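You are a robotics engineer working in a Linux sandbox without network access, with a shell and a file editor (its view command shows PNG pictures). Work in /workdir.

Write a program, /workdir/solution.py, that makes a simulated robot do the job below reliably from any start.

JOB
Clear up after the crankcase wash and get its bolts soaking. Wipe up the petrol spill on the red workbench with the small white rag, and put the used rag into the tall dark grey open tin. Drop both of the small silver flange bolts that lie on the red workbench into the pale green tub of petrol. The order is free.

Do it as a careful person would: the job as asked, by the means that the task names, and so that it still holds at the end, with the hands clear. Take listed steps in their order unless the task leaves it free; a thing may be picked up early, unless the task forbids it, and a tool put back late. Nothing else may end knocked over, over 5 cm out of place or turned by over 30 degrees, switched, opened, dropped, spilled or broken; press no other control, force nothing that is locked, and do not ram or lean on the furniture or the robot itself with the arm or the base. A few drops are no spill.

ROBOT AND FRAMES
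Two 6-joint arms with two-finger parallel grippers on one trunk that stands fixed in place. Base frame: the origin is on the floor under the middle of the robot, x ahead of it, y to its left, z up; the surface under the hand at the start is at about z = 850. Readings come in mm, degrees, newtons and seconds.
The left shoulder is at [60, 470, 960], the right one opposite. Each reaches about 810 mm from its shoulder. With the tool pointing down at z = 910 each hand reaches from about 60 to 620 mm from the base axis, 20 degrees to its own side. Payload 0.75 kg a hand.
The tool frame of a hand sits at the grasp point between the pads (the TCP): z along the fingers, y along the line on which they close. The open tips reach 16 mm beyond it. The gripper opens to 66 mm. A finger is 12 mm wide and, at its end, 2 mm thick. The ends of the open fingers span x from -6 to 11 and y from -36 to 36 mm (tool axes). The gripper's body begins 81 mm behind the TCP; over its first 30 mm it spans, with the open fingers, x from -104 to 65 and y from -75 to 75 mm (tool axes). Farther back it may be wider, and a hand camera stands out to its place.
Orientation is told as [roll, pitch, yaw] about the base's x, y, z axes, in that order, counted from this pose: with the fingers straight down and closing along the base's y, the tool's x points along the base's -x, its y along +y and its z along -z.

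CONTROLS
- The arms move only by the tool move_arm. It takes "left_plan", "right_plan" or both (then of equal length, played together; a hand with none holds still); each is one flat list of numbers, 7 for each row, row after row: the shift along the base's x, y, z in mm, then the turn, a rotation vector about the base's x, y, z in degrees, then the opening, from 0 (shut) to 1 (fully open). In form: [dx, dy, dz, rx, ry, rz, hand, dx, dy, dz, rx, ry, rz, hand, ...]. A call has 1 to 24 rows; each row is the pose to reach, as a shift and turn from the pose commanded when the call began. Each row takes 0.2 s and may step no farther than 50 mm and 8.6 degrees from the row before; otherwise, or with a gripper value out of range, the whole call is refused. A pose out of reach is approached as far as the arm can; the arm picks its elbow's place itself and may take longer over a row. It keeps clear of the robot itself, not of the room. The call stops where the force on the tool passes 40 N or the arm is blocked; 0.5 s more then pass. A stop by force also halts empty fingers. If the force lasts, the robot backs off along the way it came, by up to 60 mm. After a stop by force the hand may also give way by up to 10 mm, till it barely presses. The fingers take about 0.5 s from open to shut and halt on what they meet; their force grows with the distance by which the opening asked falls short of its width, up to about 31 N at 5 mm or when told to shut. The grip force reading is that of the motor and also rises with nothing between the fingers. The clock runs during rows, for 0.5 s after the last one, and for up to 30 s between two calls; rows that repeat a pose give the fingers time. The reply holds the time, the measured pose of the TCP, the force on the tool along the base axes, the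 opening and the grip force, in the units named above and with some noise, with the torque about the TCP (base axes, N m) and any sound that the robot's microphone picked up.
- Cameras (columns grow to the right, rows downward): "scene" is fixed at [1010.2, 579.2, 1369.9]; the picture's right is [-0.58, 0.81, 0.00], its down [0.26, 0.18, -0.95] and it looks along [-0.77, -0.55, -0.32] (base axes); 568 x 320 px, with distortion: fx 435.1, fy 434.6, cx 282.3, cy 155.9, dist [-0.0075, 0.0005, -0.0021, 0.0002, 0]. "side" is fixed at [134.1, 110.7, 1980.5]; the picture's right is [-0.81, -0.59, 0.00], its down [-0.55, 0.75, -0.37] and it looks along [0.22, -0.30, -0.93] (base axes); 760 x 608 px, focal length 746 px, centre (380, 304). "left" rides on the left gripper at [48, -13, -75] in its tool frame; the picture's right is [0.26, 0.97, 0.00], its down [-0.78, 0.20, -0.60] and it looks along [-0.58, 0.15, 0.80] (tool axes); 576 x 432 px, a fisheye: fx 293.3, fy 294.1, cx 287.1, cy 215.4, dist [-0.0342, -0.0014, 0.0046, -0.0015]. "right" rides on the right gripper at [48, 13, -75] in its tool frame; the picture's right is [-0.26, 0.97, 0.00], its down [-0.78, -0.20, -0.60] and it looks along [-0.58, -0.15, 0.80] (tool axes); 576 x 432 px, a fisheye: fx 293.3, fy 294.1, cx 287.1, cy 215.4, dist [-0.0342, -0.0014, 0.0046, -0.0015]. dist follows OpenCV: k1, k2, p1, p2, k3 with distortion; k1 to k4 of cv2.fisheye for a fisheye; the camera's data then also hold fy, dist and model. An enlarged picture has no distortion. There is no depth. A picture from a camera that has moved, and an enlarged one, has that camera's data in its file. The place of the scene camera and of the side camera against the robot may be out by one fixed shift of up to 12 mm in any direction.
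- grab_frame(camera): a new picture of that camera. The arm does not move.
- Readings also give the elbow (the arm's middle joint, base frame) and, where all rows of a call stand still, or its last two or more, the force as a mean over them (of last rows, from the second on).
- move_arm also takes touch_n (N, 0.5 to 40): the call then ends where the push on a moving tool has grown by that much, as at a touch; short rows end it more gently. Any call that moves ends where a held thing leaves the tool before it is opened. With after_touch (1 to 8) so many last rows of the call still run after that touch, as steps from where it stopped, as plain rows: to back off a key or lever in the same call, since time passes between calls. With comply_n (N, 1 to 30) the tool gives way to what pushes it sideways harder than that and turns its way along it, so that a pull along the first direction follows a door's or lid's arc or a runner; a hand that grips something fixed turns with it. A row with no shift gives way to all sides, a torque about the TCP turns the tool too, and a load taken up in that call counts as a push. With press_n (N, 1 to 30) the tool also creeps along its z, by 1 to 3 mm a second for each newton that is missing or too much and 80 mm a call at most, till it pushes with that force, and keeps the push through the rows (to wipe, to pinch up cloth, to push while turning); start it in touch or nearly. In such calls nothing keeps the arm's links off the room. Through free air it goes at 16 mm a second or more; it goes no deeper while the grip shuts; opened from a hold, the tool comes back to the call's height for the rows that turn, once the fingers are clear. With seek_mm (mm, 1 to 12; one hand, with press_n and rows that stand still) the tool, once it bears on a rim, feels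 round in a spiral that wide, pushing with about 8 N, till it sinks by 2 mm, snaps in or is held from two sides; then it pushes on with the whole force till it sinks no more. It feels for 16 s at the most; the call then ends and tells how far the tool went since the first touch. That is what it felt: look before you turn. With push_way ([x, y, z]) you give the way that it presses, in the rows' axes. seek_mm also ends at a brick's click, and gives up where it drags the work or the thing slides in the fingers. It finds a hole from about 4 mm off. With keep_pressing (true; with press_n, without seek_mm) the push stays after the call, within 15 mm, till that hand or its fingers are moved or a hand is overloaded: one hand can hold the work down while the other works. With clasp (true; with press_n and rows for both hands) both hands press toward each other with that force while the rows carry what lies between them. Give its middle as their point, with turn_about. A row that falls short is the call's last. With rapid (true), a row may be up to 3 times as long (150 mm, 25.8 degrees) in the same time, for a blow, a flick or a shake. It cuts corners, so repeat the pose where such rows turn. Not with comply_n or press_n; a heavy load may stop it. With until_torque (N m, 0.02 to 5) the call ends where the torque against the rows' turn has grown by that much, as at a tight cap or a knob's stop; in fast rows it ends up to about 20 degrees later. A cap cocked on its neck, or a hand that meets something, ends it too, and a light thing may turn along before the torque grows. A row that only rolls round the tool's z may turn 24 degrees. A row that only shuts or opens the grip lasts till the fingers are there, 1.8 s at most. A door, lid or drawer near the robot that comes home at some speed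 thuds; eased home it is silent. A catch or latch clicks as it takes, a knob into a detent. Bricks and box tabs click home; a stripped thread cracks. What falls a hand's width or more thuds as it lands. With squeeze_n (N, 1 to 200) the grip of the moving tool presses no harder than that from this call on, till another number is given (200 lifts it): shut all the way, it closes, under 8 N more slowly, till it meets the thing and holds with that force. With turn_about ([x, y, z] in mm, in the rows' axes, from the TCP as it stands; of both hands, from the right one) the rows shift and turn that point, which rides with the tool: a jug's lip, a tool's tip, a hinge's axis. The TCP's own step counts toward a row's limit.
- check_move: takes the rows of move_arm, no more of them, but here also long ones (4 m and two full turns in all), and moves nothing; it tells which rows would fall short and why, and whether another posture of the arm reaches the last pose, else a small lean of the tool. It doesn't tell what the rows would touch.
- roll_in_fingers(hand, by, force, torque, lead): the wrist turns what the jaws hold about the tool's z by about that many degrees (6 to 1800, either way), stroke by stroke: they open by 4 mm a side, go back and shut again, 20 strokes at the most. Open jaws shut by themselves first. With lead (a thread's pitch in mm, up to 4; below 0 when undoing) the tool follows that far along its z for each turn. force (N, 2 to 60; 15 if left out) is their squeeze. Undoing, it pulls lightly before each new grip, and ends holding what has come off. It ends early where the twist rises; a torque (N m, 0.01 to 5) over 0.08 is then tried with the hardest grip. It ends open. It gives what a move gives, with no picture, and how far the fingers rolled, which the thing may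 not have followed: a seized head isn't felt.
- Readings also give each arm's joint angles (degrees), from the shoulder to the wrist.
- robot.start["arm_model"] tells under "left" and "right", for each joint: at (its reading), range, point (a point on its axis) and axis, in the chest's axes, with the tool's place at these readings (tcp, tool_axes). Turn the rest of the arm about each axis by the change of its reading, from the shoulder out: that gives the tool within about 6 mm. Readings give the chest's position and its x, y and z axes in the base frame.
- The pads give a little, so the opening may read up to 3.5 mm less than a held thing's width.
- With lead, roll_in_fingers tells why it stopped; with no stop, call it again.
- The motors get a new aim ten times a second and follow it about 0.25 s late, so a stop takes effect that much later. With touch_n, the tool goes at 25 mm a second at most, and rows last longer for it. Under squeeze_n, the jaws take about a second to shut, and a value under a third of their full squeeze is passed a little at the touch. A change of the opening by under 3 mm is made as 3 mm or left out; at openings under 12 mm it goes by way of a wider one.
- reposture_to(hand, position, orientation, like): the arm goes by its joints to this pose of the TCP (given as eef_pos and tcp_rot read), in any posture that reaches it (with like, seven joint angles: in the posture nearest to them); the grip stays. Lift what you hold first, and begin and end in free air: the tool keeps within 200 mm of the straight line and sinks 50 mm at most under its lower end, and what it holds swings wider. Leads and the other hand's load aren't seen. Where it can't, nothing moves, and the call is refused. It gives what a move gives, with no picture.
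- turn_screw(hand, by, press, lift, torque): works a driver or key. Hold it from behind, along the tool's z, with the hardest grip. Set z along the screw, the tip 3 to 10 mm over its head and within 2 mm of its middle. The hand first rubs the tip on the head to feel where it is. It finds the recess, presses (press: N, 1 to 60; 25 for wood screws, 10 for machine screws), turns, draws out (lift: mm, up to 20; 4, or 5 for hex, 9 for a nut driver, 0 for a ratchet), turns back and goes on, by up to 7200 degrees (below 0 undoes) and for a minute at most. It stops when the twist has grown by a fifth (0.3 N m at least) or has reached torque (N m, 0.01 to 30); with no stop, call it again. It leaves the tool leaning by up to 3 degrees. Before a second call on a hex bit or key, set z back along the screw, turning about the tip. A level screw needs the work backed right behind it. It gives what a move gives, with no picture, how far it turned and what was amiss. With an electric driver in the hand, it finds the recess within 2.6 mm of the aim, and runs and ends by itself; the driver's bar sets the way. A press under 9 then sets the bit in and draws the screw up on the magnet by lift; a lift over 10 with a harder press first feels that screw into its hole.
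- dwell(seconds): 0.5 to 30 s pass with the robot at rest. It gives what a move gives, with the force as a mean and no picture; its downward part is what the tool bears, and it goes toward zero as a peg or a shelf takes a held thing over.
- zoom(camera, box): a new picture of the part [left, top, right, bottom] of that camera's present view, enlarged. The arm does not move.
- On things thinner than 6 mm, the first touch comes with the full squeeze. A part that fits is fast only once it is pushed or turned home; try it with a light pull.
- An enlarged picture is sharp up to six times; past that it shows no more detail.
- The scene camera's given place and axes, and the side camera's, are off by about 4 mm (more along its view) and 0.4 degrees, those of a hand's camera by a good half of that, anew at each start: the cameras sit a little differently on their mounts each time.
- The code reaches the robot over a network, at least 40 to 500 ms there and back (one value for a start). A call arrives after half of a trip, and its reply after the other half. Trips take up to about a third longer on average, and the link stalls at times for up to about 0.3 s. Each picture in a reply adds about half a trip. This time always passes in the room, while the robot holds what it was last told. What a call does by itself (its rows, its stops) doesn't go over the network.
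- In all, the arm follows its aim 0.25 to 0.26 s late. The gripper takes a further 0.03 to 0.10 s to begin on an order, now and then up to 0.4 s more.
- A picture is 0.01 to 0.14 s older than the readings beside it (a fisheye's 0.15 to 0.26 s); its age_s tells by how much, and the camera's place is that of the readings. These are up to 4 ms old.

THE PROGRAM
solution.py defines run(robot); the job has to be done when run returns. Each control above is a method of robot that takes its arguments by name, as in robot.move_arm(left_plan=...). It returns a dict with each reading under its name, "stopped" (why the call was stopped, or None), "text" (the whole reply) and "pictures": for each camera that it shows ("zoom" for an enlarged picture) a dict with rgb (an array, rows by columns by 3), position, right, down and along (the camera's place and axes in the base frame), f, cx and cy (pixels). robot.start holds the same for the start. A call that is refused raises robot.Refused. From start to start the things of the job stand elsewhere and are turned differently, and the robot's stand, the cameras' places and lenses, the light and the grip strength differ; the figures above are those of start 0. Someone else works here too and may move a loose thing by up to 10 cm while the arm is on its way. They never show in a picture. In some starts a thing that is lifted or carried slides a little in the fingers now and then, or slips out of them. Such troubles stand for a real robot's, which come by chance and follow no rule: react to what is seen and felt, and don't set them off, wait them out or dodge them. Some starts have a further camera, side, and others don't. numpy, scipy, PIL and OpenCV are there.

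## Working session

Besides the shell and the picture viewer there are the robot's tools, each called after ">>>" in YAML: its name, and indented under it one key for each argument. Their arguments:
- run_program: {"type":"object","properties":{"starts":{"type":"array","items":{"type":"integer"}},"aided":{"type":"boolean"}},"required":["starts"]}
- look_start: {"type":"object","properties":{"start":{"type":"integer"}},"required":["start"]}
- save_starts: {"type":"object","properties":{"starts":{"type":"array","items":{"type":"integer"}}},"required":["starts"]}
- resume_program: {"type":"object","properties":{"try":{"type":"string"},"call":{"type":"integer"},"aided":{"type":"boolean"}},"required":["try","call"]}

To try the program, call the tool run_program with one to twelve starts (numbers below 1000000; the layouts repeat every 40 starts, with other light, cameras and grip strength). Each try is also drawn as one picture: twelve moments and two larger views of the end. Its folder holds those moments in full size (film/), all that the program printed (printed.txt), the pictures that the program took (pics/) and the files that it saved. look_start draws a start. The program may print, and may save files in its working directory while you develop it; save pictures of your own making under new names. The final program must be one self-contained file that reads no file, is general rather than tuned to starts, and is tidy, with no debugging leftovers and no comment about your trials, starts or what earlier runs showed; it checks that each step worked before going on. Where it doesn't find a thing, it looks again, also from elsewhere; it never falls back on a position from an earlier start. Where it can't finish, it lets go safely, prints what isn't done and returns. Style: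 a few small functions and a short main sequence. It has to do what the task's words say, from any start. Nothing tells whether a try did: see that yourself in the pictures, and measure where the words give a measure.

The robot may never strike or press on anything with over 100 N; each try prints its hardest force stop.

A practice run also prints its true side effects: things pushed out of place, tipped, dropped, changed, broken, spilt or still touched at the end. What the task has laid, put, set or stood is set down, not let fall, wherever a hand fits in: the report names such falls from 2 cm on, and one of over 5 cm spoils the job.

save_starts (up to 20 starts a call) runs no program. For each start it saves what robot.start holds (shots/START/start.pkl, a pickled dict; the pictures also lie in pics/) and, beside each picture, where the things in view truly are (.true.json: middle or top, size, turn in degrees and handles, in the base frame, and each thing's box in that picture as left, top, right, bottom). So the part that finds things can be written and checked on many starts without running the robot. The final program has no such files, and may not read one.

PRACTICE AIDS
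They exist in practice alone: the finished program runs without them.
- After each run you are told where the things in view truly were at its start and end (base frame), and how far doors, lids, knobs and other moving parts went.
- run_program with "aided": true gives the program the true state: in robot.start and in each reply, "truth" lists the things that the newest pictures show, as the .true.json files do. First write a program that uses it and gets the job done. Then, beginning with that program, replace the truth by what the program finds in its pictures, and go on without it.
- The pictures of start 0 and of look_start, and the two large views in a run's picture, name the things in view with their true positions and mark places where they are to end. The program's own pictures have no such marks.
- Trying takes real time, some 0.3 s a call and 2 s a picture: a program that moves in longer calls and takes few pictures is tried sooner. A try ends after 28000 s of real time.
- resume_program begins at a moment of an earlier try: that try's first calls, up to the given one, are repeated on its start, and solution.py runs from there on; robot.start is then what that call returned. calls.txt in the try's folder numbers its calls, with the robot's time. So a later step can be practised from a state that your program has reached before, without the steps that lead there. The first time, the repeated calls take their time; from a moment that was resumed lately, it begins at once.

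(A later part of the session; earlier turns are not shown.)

View /workdir/v/a.jpg

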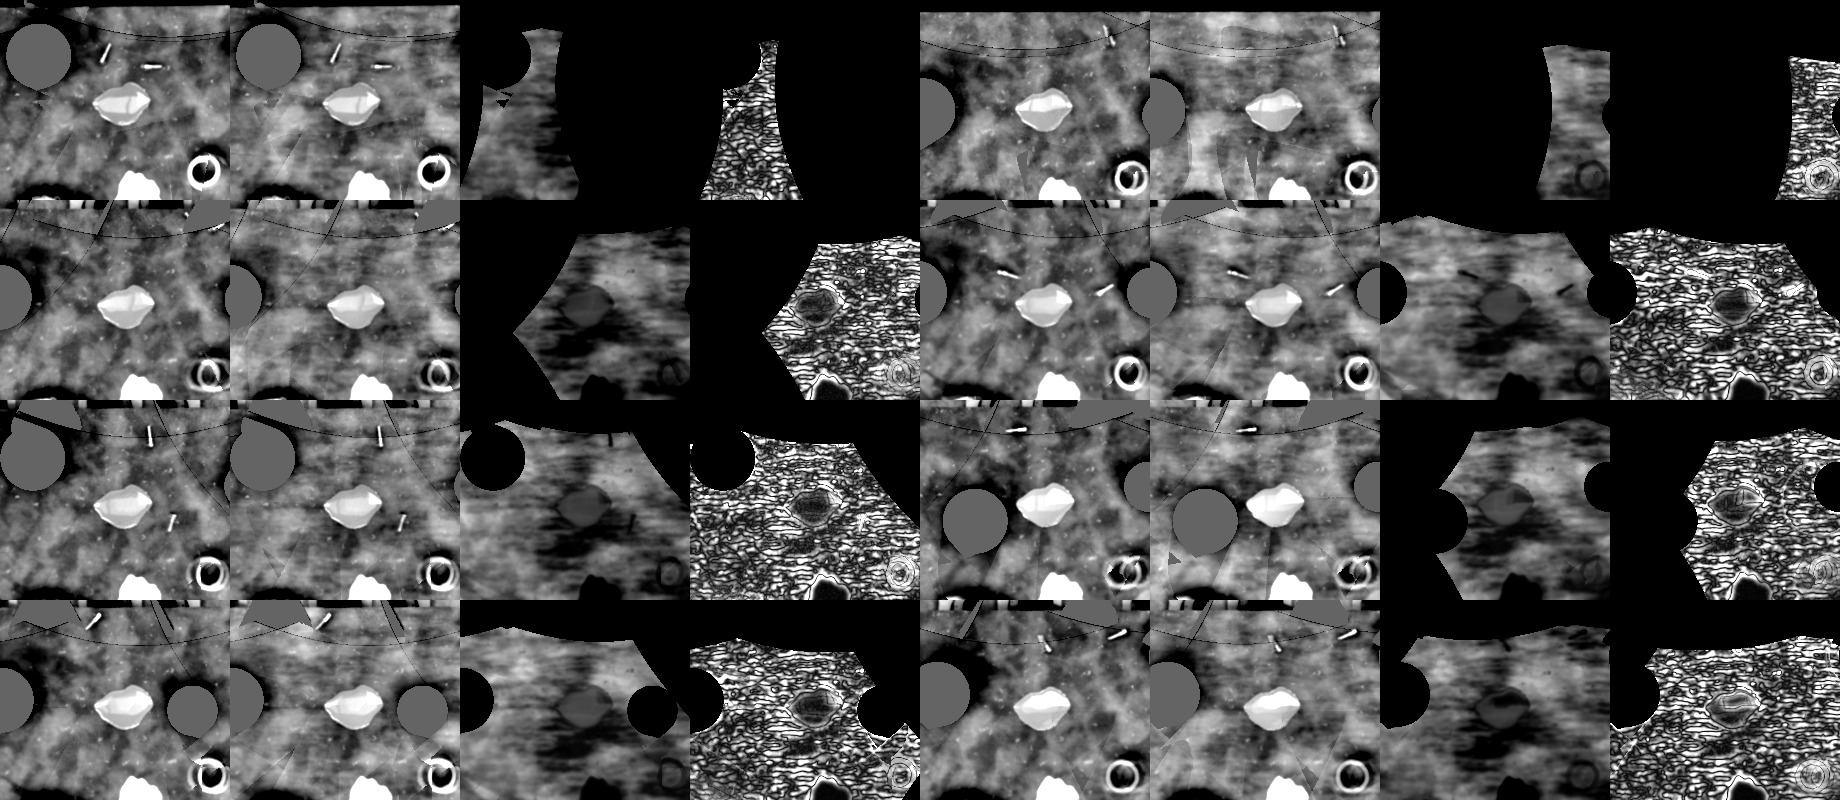

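```bash
cd /workdir; ls; cat src/a_vision.py
```

```text
exp_head.py
geo.py
last.sh
mont.py
pics
runs
shots
showlog.py
solution.py
src
start0
t1.py
t2.py
t3.py
t4.py
t5.py
t6.py
truth.py
v
"""Wipe up the petrol spill, put the rag into the tin and drop both bolts into the tub.

The arms' readings are some degrees off, so every hand-camera picture is matched to a map of the
bench's mottled top. That gives the true pose of the hand, and all moves are aimed with it.
Lengths are in mm, angles in degrees, places in the base frame.
"""
import itertools

import cv2
import numpy as np
from scipy import ndimage
from scipy.optimize import least_squares
from scipy.spatial.transform import Rotation as Rot

BENCH_Z = 850.0
MAP_LOW, MAP_HIGH = np.array([140.0, -640.0]), np.array([800.0, 660.0])  # mapped part of the bench
TIP = 16.0  # the fingertips reach this far beyond the TCP
FULL_OPENING = 66.0
FINGER_HULLS = [  # one finger in tool axes, y counted from its pad
    [(7, -1, 17), (-5, -1, 17), (7, 4, 17), (-5, 4, 17), (17, 0, -45), (19, 30, -36), (-26, 1, -70), (-26, 30, -70)],
    [(20, 8, -30), (20, 34, -32), (14, 46, -50), (22, 8, -50), (10, 46, -75), (-26, 1, -70), (-26, 44, -75)]]


# ---------------------------------------------------------------- pictures and the map

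def blur(image, sigma):
    return cv2.GaussianBlur(np.asarray(image, np.float32), (0, 0), sigma)


def disc(radius):
    size = 2 * int(round(radius)) + 1
    return cv2.getStructuringElement(cv2.MORPH_ELLIPSE, (size, size))


def grow(mask, radius):
    """The mask widened by the radius, or narrowed if that is negative."""
    return (cv2.dilate if radius > 0 else cv2.erode)(mask.astype(np.uint8), disc(abs(radius))) > 0


def masked_blur(image, mask, sigma):
    weight = mask[..., None] if image.ndim == 3 else mask
    total = blur(mask, sigma) + 1e-4
    return blur(image * weight, sigma) / (total[..., None] if image.ndim == 3 else total)


def map_grid(step, z=BENCH_Z, near=None, reach=0):
    """A level grid of points over the whole map, or within some reach of a place."""
    low, high = (MAP_LOW, MAP_HIGH) if near is None else (near[:2] - reach, near[:2] + reach)
    x, y = np.meshgrid(*(np.arange(a, b, step, dtype=np.float32) for a, b in zip(low, high)), indexing="ij")
    return np.stack([x, y, np.full_like(x, z)], -1)


def balanced(rgb, clear):
    """The colours scaled so that the bench's grey is about (1, 1, 1), whatever the light."""
    r, g, b = blur(rgb, 2)[clear].T + 2
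    red = (r > 1.25 * g) & (r < 2.6 * g) & (abs(b - g) < 0.17 * g) & (g > 25)
    if red.sum() < 500:
        return (rgb + np.float32(2)) / 80
    level, blue = np.median(g[red]), np.median(b[red] / g[red])
    return (rgb + np.float32(2)) / np.float32([level / blue, level, level * blue])


class View:
    """A fisheye picture from a hand, with the camera's pose as read and as corrected."""

    def __init__(self, picture, tool_pos, tool_rot, opening):
        self.rgb = picture["rgb"]
        self.focal = np.array([picture["f"], picture["fy"]])
        self.centre = np.array([picture["cx"], picture["cy"]])
        self.dist = [float(k) for k in picture["dist"]]
        self.read_pos = np.array(picture["position"], float)
        self.read_rot = Rot.from_matrix(np.array([picture[k] for k in ("right", "down", "along")]).T)
        self.correct(np.zeros(6))
        hidden = np.zeros(self.rgb.shape[:2], np.uint8)
        for side, hull in itertools.product((-1, 1), FINGER_HULLS):
            corners = (np.array(hull, float) + [0, opening / 2, 0]) * [1, side, 1]
            edges = np.vstack([np.linspace(a, b, 6) for a, b in itertools.combinations(corners, 2)])
            outline = cv2.convexHull(self.project(tool_pos + tool_rot.apply(edges)).astype(np.int32))
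            cv2.fillConvexPoly(hidden, outline, 1)
        rows, cols = np.indices(hidden.shape)
        self.clear = ~grow(hidden, 6) & (np.hypot(cols - self.centre[0], rows - self.centre[1]) < 0.98 * self.focal[0])
        self.rgb = balanced(self.rgb, self.clear)

    def correct(self, error):
        """Set the pose: the reading shifted by error[:3] and turned by error[3:]."""
        self.error = np.array(error, float)
        self.pos = self.read_pos + error[:3]
        self.axes = (Rot.from_rotvec(error[3:], degrees=True) * self.read_rot).as_matrix()

    def _stretch(self, angle):
        a2, k = angle * angle, self.dist
        return 1 + a2 * (k[0] + a2 * (k[1] + a2 * (k[2] + a2 * k[3])))

    def project(self, points):
        q = (points - self.pos.astype(points.dtype)) @ self.axes.astype(points.dtype)
        radius = np.hypot(q[..., 0], q[..., 1]) + 1e-6
        angle = np.minimum(np.arctan2(radius, q[..., 2]), 1.5)
        return q[..., :2] * (angle * self._stretch(angle) / radius)[..., None] * self.focal + self.centre

    def rays(self, pixels):
        """Unit rays in the camera's own axes."""
        flat = (np.asarray(pixels, float) - self.centre) / self.focal
        angle = radius = np.linalg.norm(flat, axis=-1, keepdims=True) + 1e-9
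        for _ in range(5):
            angle = radius / self._stretch(angle)
        return np.concatenate([flat / radius * np.sin(angle), np.cos(angle)], -1)

    def land(self, rays, z=BENCH_Z):
        """Where the rays meet the height z."""
        way = rays @ self.axes.T
        return self.pos + way * (z - self.pos[2]) / np.minimum(way[..., 2:], -0.02)

    def from_above(self, grid, slant=2.2):
        """The picture laid onto a level grid of points, and the mask of the points that it shows."""
        pixels = self.project(grid).astype(np.float32)
        height = self.pos[2] - grid[0, 0, 2]
        steep = np.hypot(grid[..., 0] - self.pos[0], grid[..., 1] - self.pos[1]) < slant * height
        seen = cv2.remap(self.clear.astype(np.uint8), pixels, None, cv2.INTER_NEAREST) > 0
        return cv2.remap(self.rgb, pixels, None, cv2.INTER_LINEAR), seen & steep


def bench_coloured(rgb, seen):
    """Red to grey, and about as bright as the bench."""
    r, g, b = np.moveaxis(rgb, -1, 0)
    return seen & (r > 0.88 * g) & (r < 2.7 * g) & (abs(b - g) < 0.17 * g) & (g > 0.55) & (g < 1.7)


def texture(view, step):
    """The bench's pattern as the view shows it, free of lighting; zero elsewhere."""
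    rgb, seen = view.from_above(map_grid(step))
    bench = grow(bench_coloured(blur(rgb, 1), seen), -2)
    log = np.log(rgb + 0.1)
    bands = np.stack([log[..., 0] - log[..., 1], log[..., 1]], -1)
    detail = masked_blur(bands, bench, 1.2) - masked_blur(bands, bench, 7)
    return np.tanh(detail / np.float32([0.05, 0.06])) * bench[..., None]


def match(first, second, step, reach):
    """Pairs of bench points at which two textures show the same spot, sought within the reach."""
    half, far = 16, int(reach / step)
    padded = np.pad(second, ((far, far), (far, far), (0, 0)))
    filled = [cv2.blur((t[..., 0] != 0).astype(np.float32), (2 * half, 2 * half)) for t in (first, second)]
    usable = (filled[0] > 0.7) & (ndimage.maximum_filter(filled[1], far) > 0.7)
    spots = np.argwhere(usable[half:-half:half, half:-half:half]) * half + half
    pairs = []
    for i, j in spots[np.random.default_rng(0).permutation(len(spots))[:220]]:
        patch = first[i - half:i + half + 1, j - half:j + half + 1]
        score = cv2.matchTemplate(padded[i - half:i + half + 2 * far + 1, j - half:j + half + 2 * far + 1], patch,
                                  cv2.TM_SQDIFF)
        score = 1 - score / (2 * np.sum(patch ** 2))
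        _, best, _, (v, u) = cv2.minMaxLoc(score)
        if best > 0.6 and 0 < u < 2 * far and 0 < v < 2 * far:
            fine = [(a - c) / (2 * (a + c - 2 * best) - 1e-9)
                    for a, _, c in (score[u - 1:u + 2, v], score[u, v - 1:v + 2])]
            pairs.append([(i, j), (i + u - far + fine[0], j + v - far + fine[1])])
    if len(pairs) < 12:
        return None
    pairs = np.array(pairs, float) * step + MAP_LOW
    _, agree = cv2.findHomography(pairs[:, 0], pairs[:, 1], cv2.RANSAC, 1.2 * step)
    pairs = pairs[agree.ravel() > 0]
    return np.dstack([pairs, np.full((len(pairs), 2), BENCH_Z)]) if len(pairs) >= 12 else None


def misfit(view, rays, points):
    """How far the view's rays pass from the points, in pixels."""
    way = (points - view.pos) @ view.axes
    return (np.cross(way / np.linalg.norm(way, axis=1, keepdims=True), rays) * view.focal[0]).ravel()


def solve_poses(views, residuals):
    """Correct the views so that the residuals vanish, staying near the readings."""
    def cost(errors):
        for view, error in zip(views, errors.reshape(-1, 6)):
            view.correct(error)
        found = residuals()
        return np.concatenate([found / (1 + found ** 2) ** 0.25, (errors.reshape(-1, 6) / [8, 8, 4, 4, 4, 4]).ravel()])
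    cost(least_squares(cost, np.concatenate([v.error for v in views]), max_nfev=15).x)


def build_map(views):
    """Fit the views to one another. Gives those that fit and their joint textures, by step."""
    for step, reach in ((2.5, 110), (2.5, 30), (1.5, 8)):
        textures, links = [texture(v, step) for v in views], []
        for (a, ta), (b, tb) in itertools.combinations(zip(views, textures), 2):
            pairs = match(ta, tb, step, reach)
            if pairs is not None:
                links.append((a, a.rays(a.project(pairs[:60, 0])), b, b.rays(b.project(pairs[:60, 1]))))
        if not links:
            return [], {}
        solve_poses(views, lambda: np.concatenate([misfit(a, ra, b.land(rb)) for a, ra, b, rb in links]))
    views = [v for v in views if any(v in (a, b) for a, _, b, _ in links)]
    joint = {}
    for step in (2.5, 1.5):
        textures = [texture(v, step) for v in views]
        weights = [(t != 0) * (300 / np.linalg.norm(map_grid(step) - v.pos, axis=-1, keepdims=True)) ** 4
                   for t, v in zip(textures, views)]
        joint[step] = (sum(t * w for t, w in zip(textures, weights)) / (sum(weights) + 1e-9)).astype(np.float32)
    return views, joint


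def locate(view, joint):
    """Correct one view against the map; tells whether it fitted."""
    fitted = False
    for step, reach in ((2.5, 70), (1.5, 20), (1.5, 6)):
        pairs = match(texture(view, step), joint[step], step, reach)
        fitted = pairs is not None
        if fitted:
            rays = view.rays(view.project(pairs[:, 0]))
            solve_poses([view], lambda: misfit(view, rays, pairs[:, 1]))
    return fitted
```

```bash
cd /workdir; cat src/b_find.py; cat src/x_motion.py; cat t5.py; cat t6.py; cat last.sh; cat showlog.py; cat mont.py; cat truth.py; ls runs; ls v | head -80
```

```text
# ---------------------------------------------------------------- finding things

class Container:
    """An open cylinder on the bench; colour tells the pixels that may be its inside."""

    def __init__(self, name, radius, height, colour):
        self.name, self.radius, self.top, self.colour, self.centre = name, radius, BENCH_Z + height, colour, None

    def find(self, views):
        """Look for the thin light ring of the rim; keeps its place and tells whether it was seen."""
        step = 1.5
        grid = map_grid(step, self.top)
        distance = np.hypot(*np.meshgrid(*[np.arange(-50, 51) * step] * 2)) - self.radius
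        ring, inside = (np.float32(k / k.sum()) for k in (np.exp(-(distance / 2) ** 2), abs(distance + 11) < 4))
        sums = np.zeros((4,) + grid.shape[:2], np.float32)
        for view in views:
            rgb, seen = view.from_above(grid, 3.0)
            ridge = cv2.morphologyEx(np.log(rgb[..., 1] + 0.2), cv2.MORPH_TOPHAT, disc(3))
            ridge = cv2.dilate(np.minimum(ridge / 0.12, 1), disc(1)) * grow(seen, -3)
            plain = (self.colour(*np.moveaxis(rgb, -1, 0)) & seen) * (1 - ridge)
            layers = (ridge, ring), (seen, ring), (plain, inside), (seen, inside)
            sums += [cv2.filter2D(np.float32(layer), -1, kernel) for layer, kernel in layers]
        score = sums[0] / (sums[1] + 0.15) * sums[2] / (sums[3] + 0.1)
        best = np.unravel_index(score.argmax(), score.shape)
        self.score = score
        if score[best] > 0.25:
            self.centre = grid[best][:2].astype(float)
        return score[best] > 0.25

    def hides(self, view, grid):
        """The points of the grid that lie behind it for this view."""
        hidden = np.zeros(grid.shape[:2], bool)
        if self.centre is not None:
            for z in np.linspace(BENCH_Z, min(self.top + 3, view.pos[2] - 10), 10):
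                share = float((z - BENCH_Z) / (view.pos[2] - BENCH_Z))
                offset = grid[..., :2] * (1 - share) + (view.pos[:2] * share - self.centre).astype(np.float32)
                hidden |= np.hypot(offset[..., 0], offset[..., 1]) < self.radius + 4
        return hidden


def dark_grey(r, g, b):
    return (g < 1.1) & (r < 1.25 * g) & (r > 0.8 * g)


def pale_green(r, g, b):
    return (g > 1.08 * r) & (g < 1.7 * r) & (g > 1.02 * b) & (g > 0.9)


def evidence(views, containers, grid, measure):
    """The means over the views of some measures of the bench seen from above; near views count most."""
    total, weights = 0.0, 1e-9
    for view in views:
        rgb, seen = view.from_above(grid)
        for container in containers:
            seen &= ~container.hides(view, grid)
        weight = seen * (300 / np.linalg.norm(grid - view.pos.astype(np.float32), axis=-1)) ** 4
        total, weights = total + np.float32(measure(rgb, seen)) * weight, weights + weight
    return total / weights


def patches(mask, grid, least, most):
    """Each patch of the mask with an area in that range: a window round it, its mask there, its points."""
    step = grid[1, 0, 0] - grid[0, 0, 0]
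    count, labels, stats, _ = cv2.connectedComponentsWithStats(mask.astype(np.uint8))
    for label, (left, top, width, height, area) in enumerate(stats[1:], 1):
        if least <= area * step ** 2 <= most:
            window = np.s_[max(top - 20, 0):top + height + 20, max(left - 20, 0):left + width + 20]
            inside = labels[window] == label
            yield window, inside, grid[window][inside][:, :2].astype(float)


def around(mask, inner, outer):
    return grow(mask, outer) & ~grow(mask, inner)


def long_axis(points):
    """Middle, heading, length and width of a patch of points."""
    axes = np.linalg.eigh(np.cov(points.T))[1][:, ::-1]
    low, high = (points @ axes).min(0), (points @ axes).max(0)
    middle = axes @ [(low[0] + high[0]) / 2, (points @ axes)[:, 1].mean()]
    return middle, np.degrees(np.arctan2(axes[1, 0], axes[0, 0])), *(high - low)


def brighter(channel, seen, width):
    """By how much each point is brighter than the bench around it (log ratio)."""
    level = np.where(seen, np.clip(channel * 70, 1, 255), 70).astype(np.uint8)
    return np.log((level + 4.0) / (cv2.medianBlur(level, width) + 4.0))

import pickle
LOG=[];TXT=open('log.txt','w')
def say(*a): print(*a,file=TXT,flush=True)
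FLIP=Rot.from_euler('y',180,degrees=True)
def ori(az,tilt,roll=0): return Rot.from_euler('zyz',[roll,-tilt,az],degrees=True)*FLIP
def eul(R): return (R*FLIP.inv()).as_euler('xyz',degrees=True).round(1)
class Arm:
    def __init__(s,robot,h):
        s.r=robot;s.h=h;s.take(robot.start if h+'_eef_pos' in robot.start else robot.dwell(seconds=0.5));s.cp=s.rp.copy();s.cR=s.rR;s.g=1.;s.dp=np.zeros(3);s.dR=Rot.identity()
    def take(s,o):
        s.o=o;s.rp=np.array(o[s.h+'_eef_pos']);s.rR=Rot.from_euler('xyz',o[s.h+'_tcp_rot'],degrees=True)*FLIP;s.w=o[s.h+'_width']
    @property
    def pos(s): return s.rp+s.dp
    @property
    def rot(s): return s.dR*s.rR
    def rel(s,ds,rv=(0,0,0),g=None,step=40,hold=0,**kw):
        g=s.g if g is None else g;ds=np.array(ds,float).reshape(-1,3);rv=np.array(rv,float)
        rows=[];last=np.zeros(3)
        for d in ds:
            n=max(1,int(np.ceil(max(np.linalg.norm(d-last)/step,np.linalg.norm(rv)/8))))
            rows+=[list(last+(d-last)*i/n)+list(rv*i/n)+[g] for i in range(1,n+1)];last=d
        rows+=[rows[-1]]*hold
        o=s.r.move_arm(**{s.h+'_plan':[float(x) for r in rows for x in r]},**kw);s.take(o);s.g=g
        s.cR=Rot.from_rotvec(rv,degrees=True)*s.cR
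        if o['stopped']:
            u=last/(np.linalg.norm(last)+1e-9);s.cp=s.cp+u*np.dot(s.rp-s.cp,u)
        else: s.cp=s.cp+last
        say(o['t'],s.h[0],'d',last.round(0),g,kw,'lag',(s.cp-s.rp).round(1),'true',s.pos.round(1),eul(s.rot),'F',o[s.h+'_force'],'T',o[s.h+'_torque'],'w',s.w,o[s.h+'_finger_force'],(o['stopped'] or '')[:70],{k:v for k,v in o.items() if not k.startswith(('left','right','chest','stopped')) and k not in('t','text','truth','pictures')} or '')
        return o
    def go(s,p,R,hold=1,**kw):
        return s.rel(np.array(p)-s.dp-s.cp,(s.dR.inv()*R*s.cR.inv()).as_rotvec(degrees=True),hold=hold,**kw)
    def trim(s,p,R,**kw):
        return s.rel(np.array(p)-s.pos,(R*s.rot.inv()).as_rotvec(degrees=True),hold=1,**kw)
    def view(s):
        o=snap(s.r,s.h);return View(o['pictures'][s.h],s.rp,s.rR,s.w)
    def look(s,J):
        v=s.view();v.correct(np.concatenate([s.dp+s.dR.apply(v.read_pos-s.rp)-(v.read_pos-s.rp),s.dR.as_rotvec(degrees=True)]))
        ok=locate(v,J)
        if ok:
            s.dR=Rot.from_rotvec(v.error[3:],degrees=True);s.dp=v.pos+s.dR.apply(s.rp-v.read_pos)-s.rp
        say('   look',ok,v.error.round(1),'dp',s.dp.round(1),'true',s.pos.round(1),eul(s.rot));return v
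def snap(robot,cam,box=None):
    o=robot.zoom(camera=cam,box=box) if box else robot.grab_frame(camera=cam)
    LOG.append(o);say('   pic',len(LOG)-1,cam,[(t['centre'],t.get('top_z'),t.get('lies_open')) for t in o.get('truth',[]) if 'rag' in t['name']])
    pickle.dump(LOG,open('log.pkl','wb'))
    return o
def survey(a):
    s=-1 if a.h=='right' else 1;vs=[]
    for x,y,z,az,t in ((290,300,1110,0,-10),(290,100,1110,20,-10),(440,150,1050,20,0)):
        a.go([x,s*y,z],ori(-s*az,t));vs.append(a.view())
    return build_map(vs)[1]
import sys,pickle,time,os
from mont import *
from truth import truth
exec(open('src/a_vision.py').read()+open('src/b_find.py').read())
FLIP=Rot.from_euler('y',180,degrees=True)
def load(s):
    S=pickle.load(open(f'runs/008_start{s}/survey.pkl' if s>40 else f'runs/004_start{s}/survey.pkl','rb'));vs=[]
    for v in S['views']:
        h=v['hand'];r=v['read']
        vs.append(View(v['pic'],np.array(r[h+'_eef_pos']),Rot.from_euler('xyz',r[h+'_tcp_rot'],degrees=True)*FLIP,r[h+'_width']))
    c=f'v/err{s}.pkl'
    if not os.path.exists(c):
        ok,J=build_map(vs);pickle.dump(([v.error for v in vs],J),open(c,'wb'))
    E,J=pickle.load(open(c,'rb'))
    for v,e in zip(vs,E): v.correct(e)
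    return vs,J
STARTS=[0,6,12,16,41,43,45,47,48,51,54,59]
if __name__=='__main__':
  for s in STARTS:
    vs,J=load(s);T=truth(s%40);t=time.time()
    cs=[Container('waste petrol tin',61,150,dark_grey),Container('pale green tub',46.5,85,pale_green)];o=[]
    for c in cs:
        c.find(vs);sc=c.score.copy();i,j=np.unravel_index(sc.argmax(),sc.shape);m=sc.max();sc[max(i-15,0):i+15,max(j-15,0):j+15]=0
        o.append(f"{None if c.centre is None else (c.centre-T[c.name]['centre'][:2]).round(0)} {m:.2f}/{sc.max():.2f}")
    t1=time.time();B=find_bolts(vs,cs)
    for m,h,sc in B:
        d=[(np.linalg.norm(m-T[n]['centre'][:2]),(h-T[n]['yaw']+90)%180-90) for n in T if 'bolt' in n];d=min(d)
        o.append(f'B {d[0]:.0f} {d[1]:.0f} {sc:.2f}' if d[0]<20 else f'FALSE {m.round()} {sc:.2f}')
    print(s,' | '.join(o),f'{t1-t:.1f} {time.time()-t1:.1f}')
from t5 import *
ims=[]
for s in STARTS[2:10]:
    vs,J=load(s);T=truth(s%40)
    cs=[Container('waste petrol tin',61,150,dark_grey),Container('pale green tub',46.5,85,pale_green)];o=[]
    for c in cs:
        c.find(vs);sc=c.score.copy();i,j=np.unravel_index(sc.argmax(),sc.shape);m=sc.max();sc[max(i-15,0):i+15,max(j-15,0):j+15]=0
        o.append(f"{m:.2f}/{sc.max():.2f}")
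    grid=map_grid(2.0)
    def measure(rgb,seen):
        r,g,b=np.moveaxis(blur(rgb,0.7),-1,0)
        tint=np.log(r/g);fine=abs(tint-blur(tint,2.5))
        return [brighter(g,seen,81),tint,np.minimum(fine,0.05),brighter((r+g)/2,seen,81)]
    e=evidence(vs,cs,grid,measure)
    sp=np.array(T['white rag']['centre'][:2])+[-195,-35];i,j=((sp-MAP_LOW)/2).astype(int)
    w=np.s_[i-8:i+8,j-10:j+10]
    print(s,o,[(np.median(x[w]).round(3),x[w].std().round(3)) for x in e])
    w=np.s_[max(i-110,0):i+90,j-120:j+110]
    ims+=[np.clip(x[w],0,255).astype(np.uint8) for x in (e[0]*400+100,e[3]*400+100,e[1]*350,e[2]*6000)]
cv2.imwrite('v/a.jpg',mont([cv2.cvtColor(i,8) for i in ims],8),[1,92])
d=$(ls -d runs/*|tail -1); python3 showlog.py $d "$1"; sed 's/np.float64//g; s/  */ /g' $d/log.txt | cut -c1-300
from mont import *
import pickle,sys,glob
d=sys.argv[1] if len(sys.argv)>1 and sys.argv[1]!='-' else sorted(glob.glob('runs/*'))[-1]
L=pickle.load(open(d+'/log.pkl','rb'))
ims=[lab(p['rgb'][:,:,::-1].copy(),i) for i,o in enumerate(L) for p in o['pictures'].values()]
ims=[cv2.resize(i,None,fx=min(576/i.shape[1],432/i.shape[0]),fy=min(576/i.shape[1],432/i.shape[0]),interpolation=cv2.INTER_AREA) for i in ims]
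if len(sys.argv)>2: ims=eval('ims['+sys.argv[2]+']')
cv2.imwrite('v/a.jpg',mont(ims,4,0.75),[1,90])
import cv2,numpy as np,sys
def mont(ims,cols,scale=1.0):
    ims=[cv2.resize(i,None,fx=scale,fy=scale,interpolation=cv2.INTER_AREA if scale<1 else cv2.INTER_CUBIC) if scale!=1 else i for i in ims]
    h=max(i.shape[0] for i in ims);w=max(i.shape[1] for i in ims)
    rows=(len(ims)+cols-1)//cols
    o=np.zeros((rows*h,cols*w,3),np.uint8)
    for k,i in enumerate(ims):
        o[k//cols*h:k//cols*h+i.shape[0],k%cols*w:k%cols*w+i.shape[1]]=i
    return o
def lab(i,t):
    i=i.copy();cv2.putText(i,str(t),(5,22),0,0.7,(0,255,255),2);return i
import json,pickle,glob
def truth(s):
    d={}
    for f in glob.glob(f'/workdir/shots/{s}/pics/*.true.json'):
        for t in json.load(open(f))['things']: d.setdefault(t['name'],t)
    return d
def start(s): return pickle.load(open(f'/workdir/shots/{s}/start.pkl','rb'))
002_start0
003_start0
004_start0
004_start12
004_start16
004_start6
005_start0
006_start0
007_start0
008_start41
008_start43
008_start45
008_start47
008_start48
008_start51
008_start54
008_start59
a.jpg
b.jpg
err0.pkl
err12.pkl
err16.pkl
err41.pkl
err43.pkl
err45.pkl
err47.pkl
err48.pkl
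err51.pkl
err54.pkl
err59.pkl
err6.pkl
right0.jpg
right1.jpg
right2.jpg
scene0.jpg
scene1.jpg
scene2.jpg
side0.jpg
side1.jpg
side2.jpg
```

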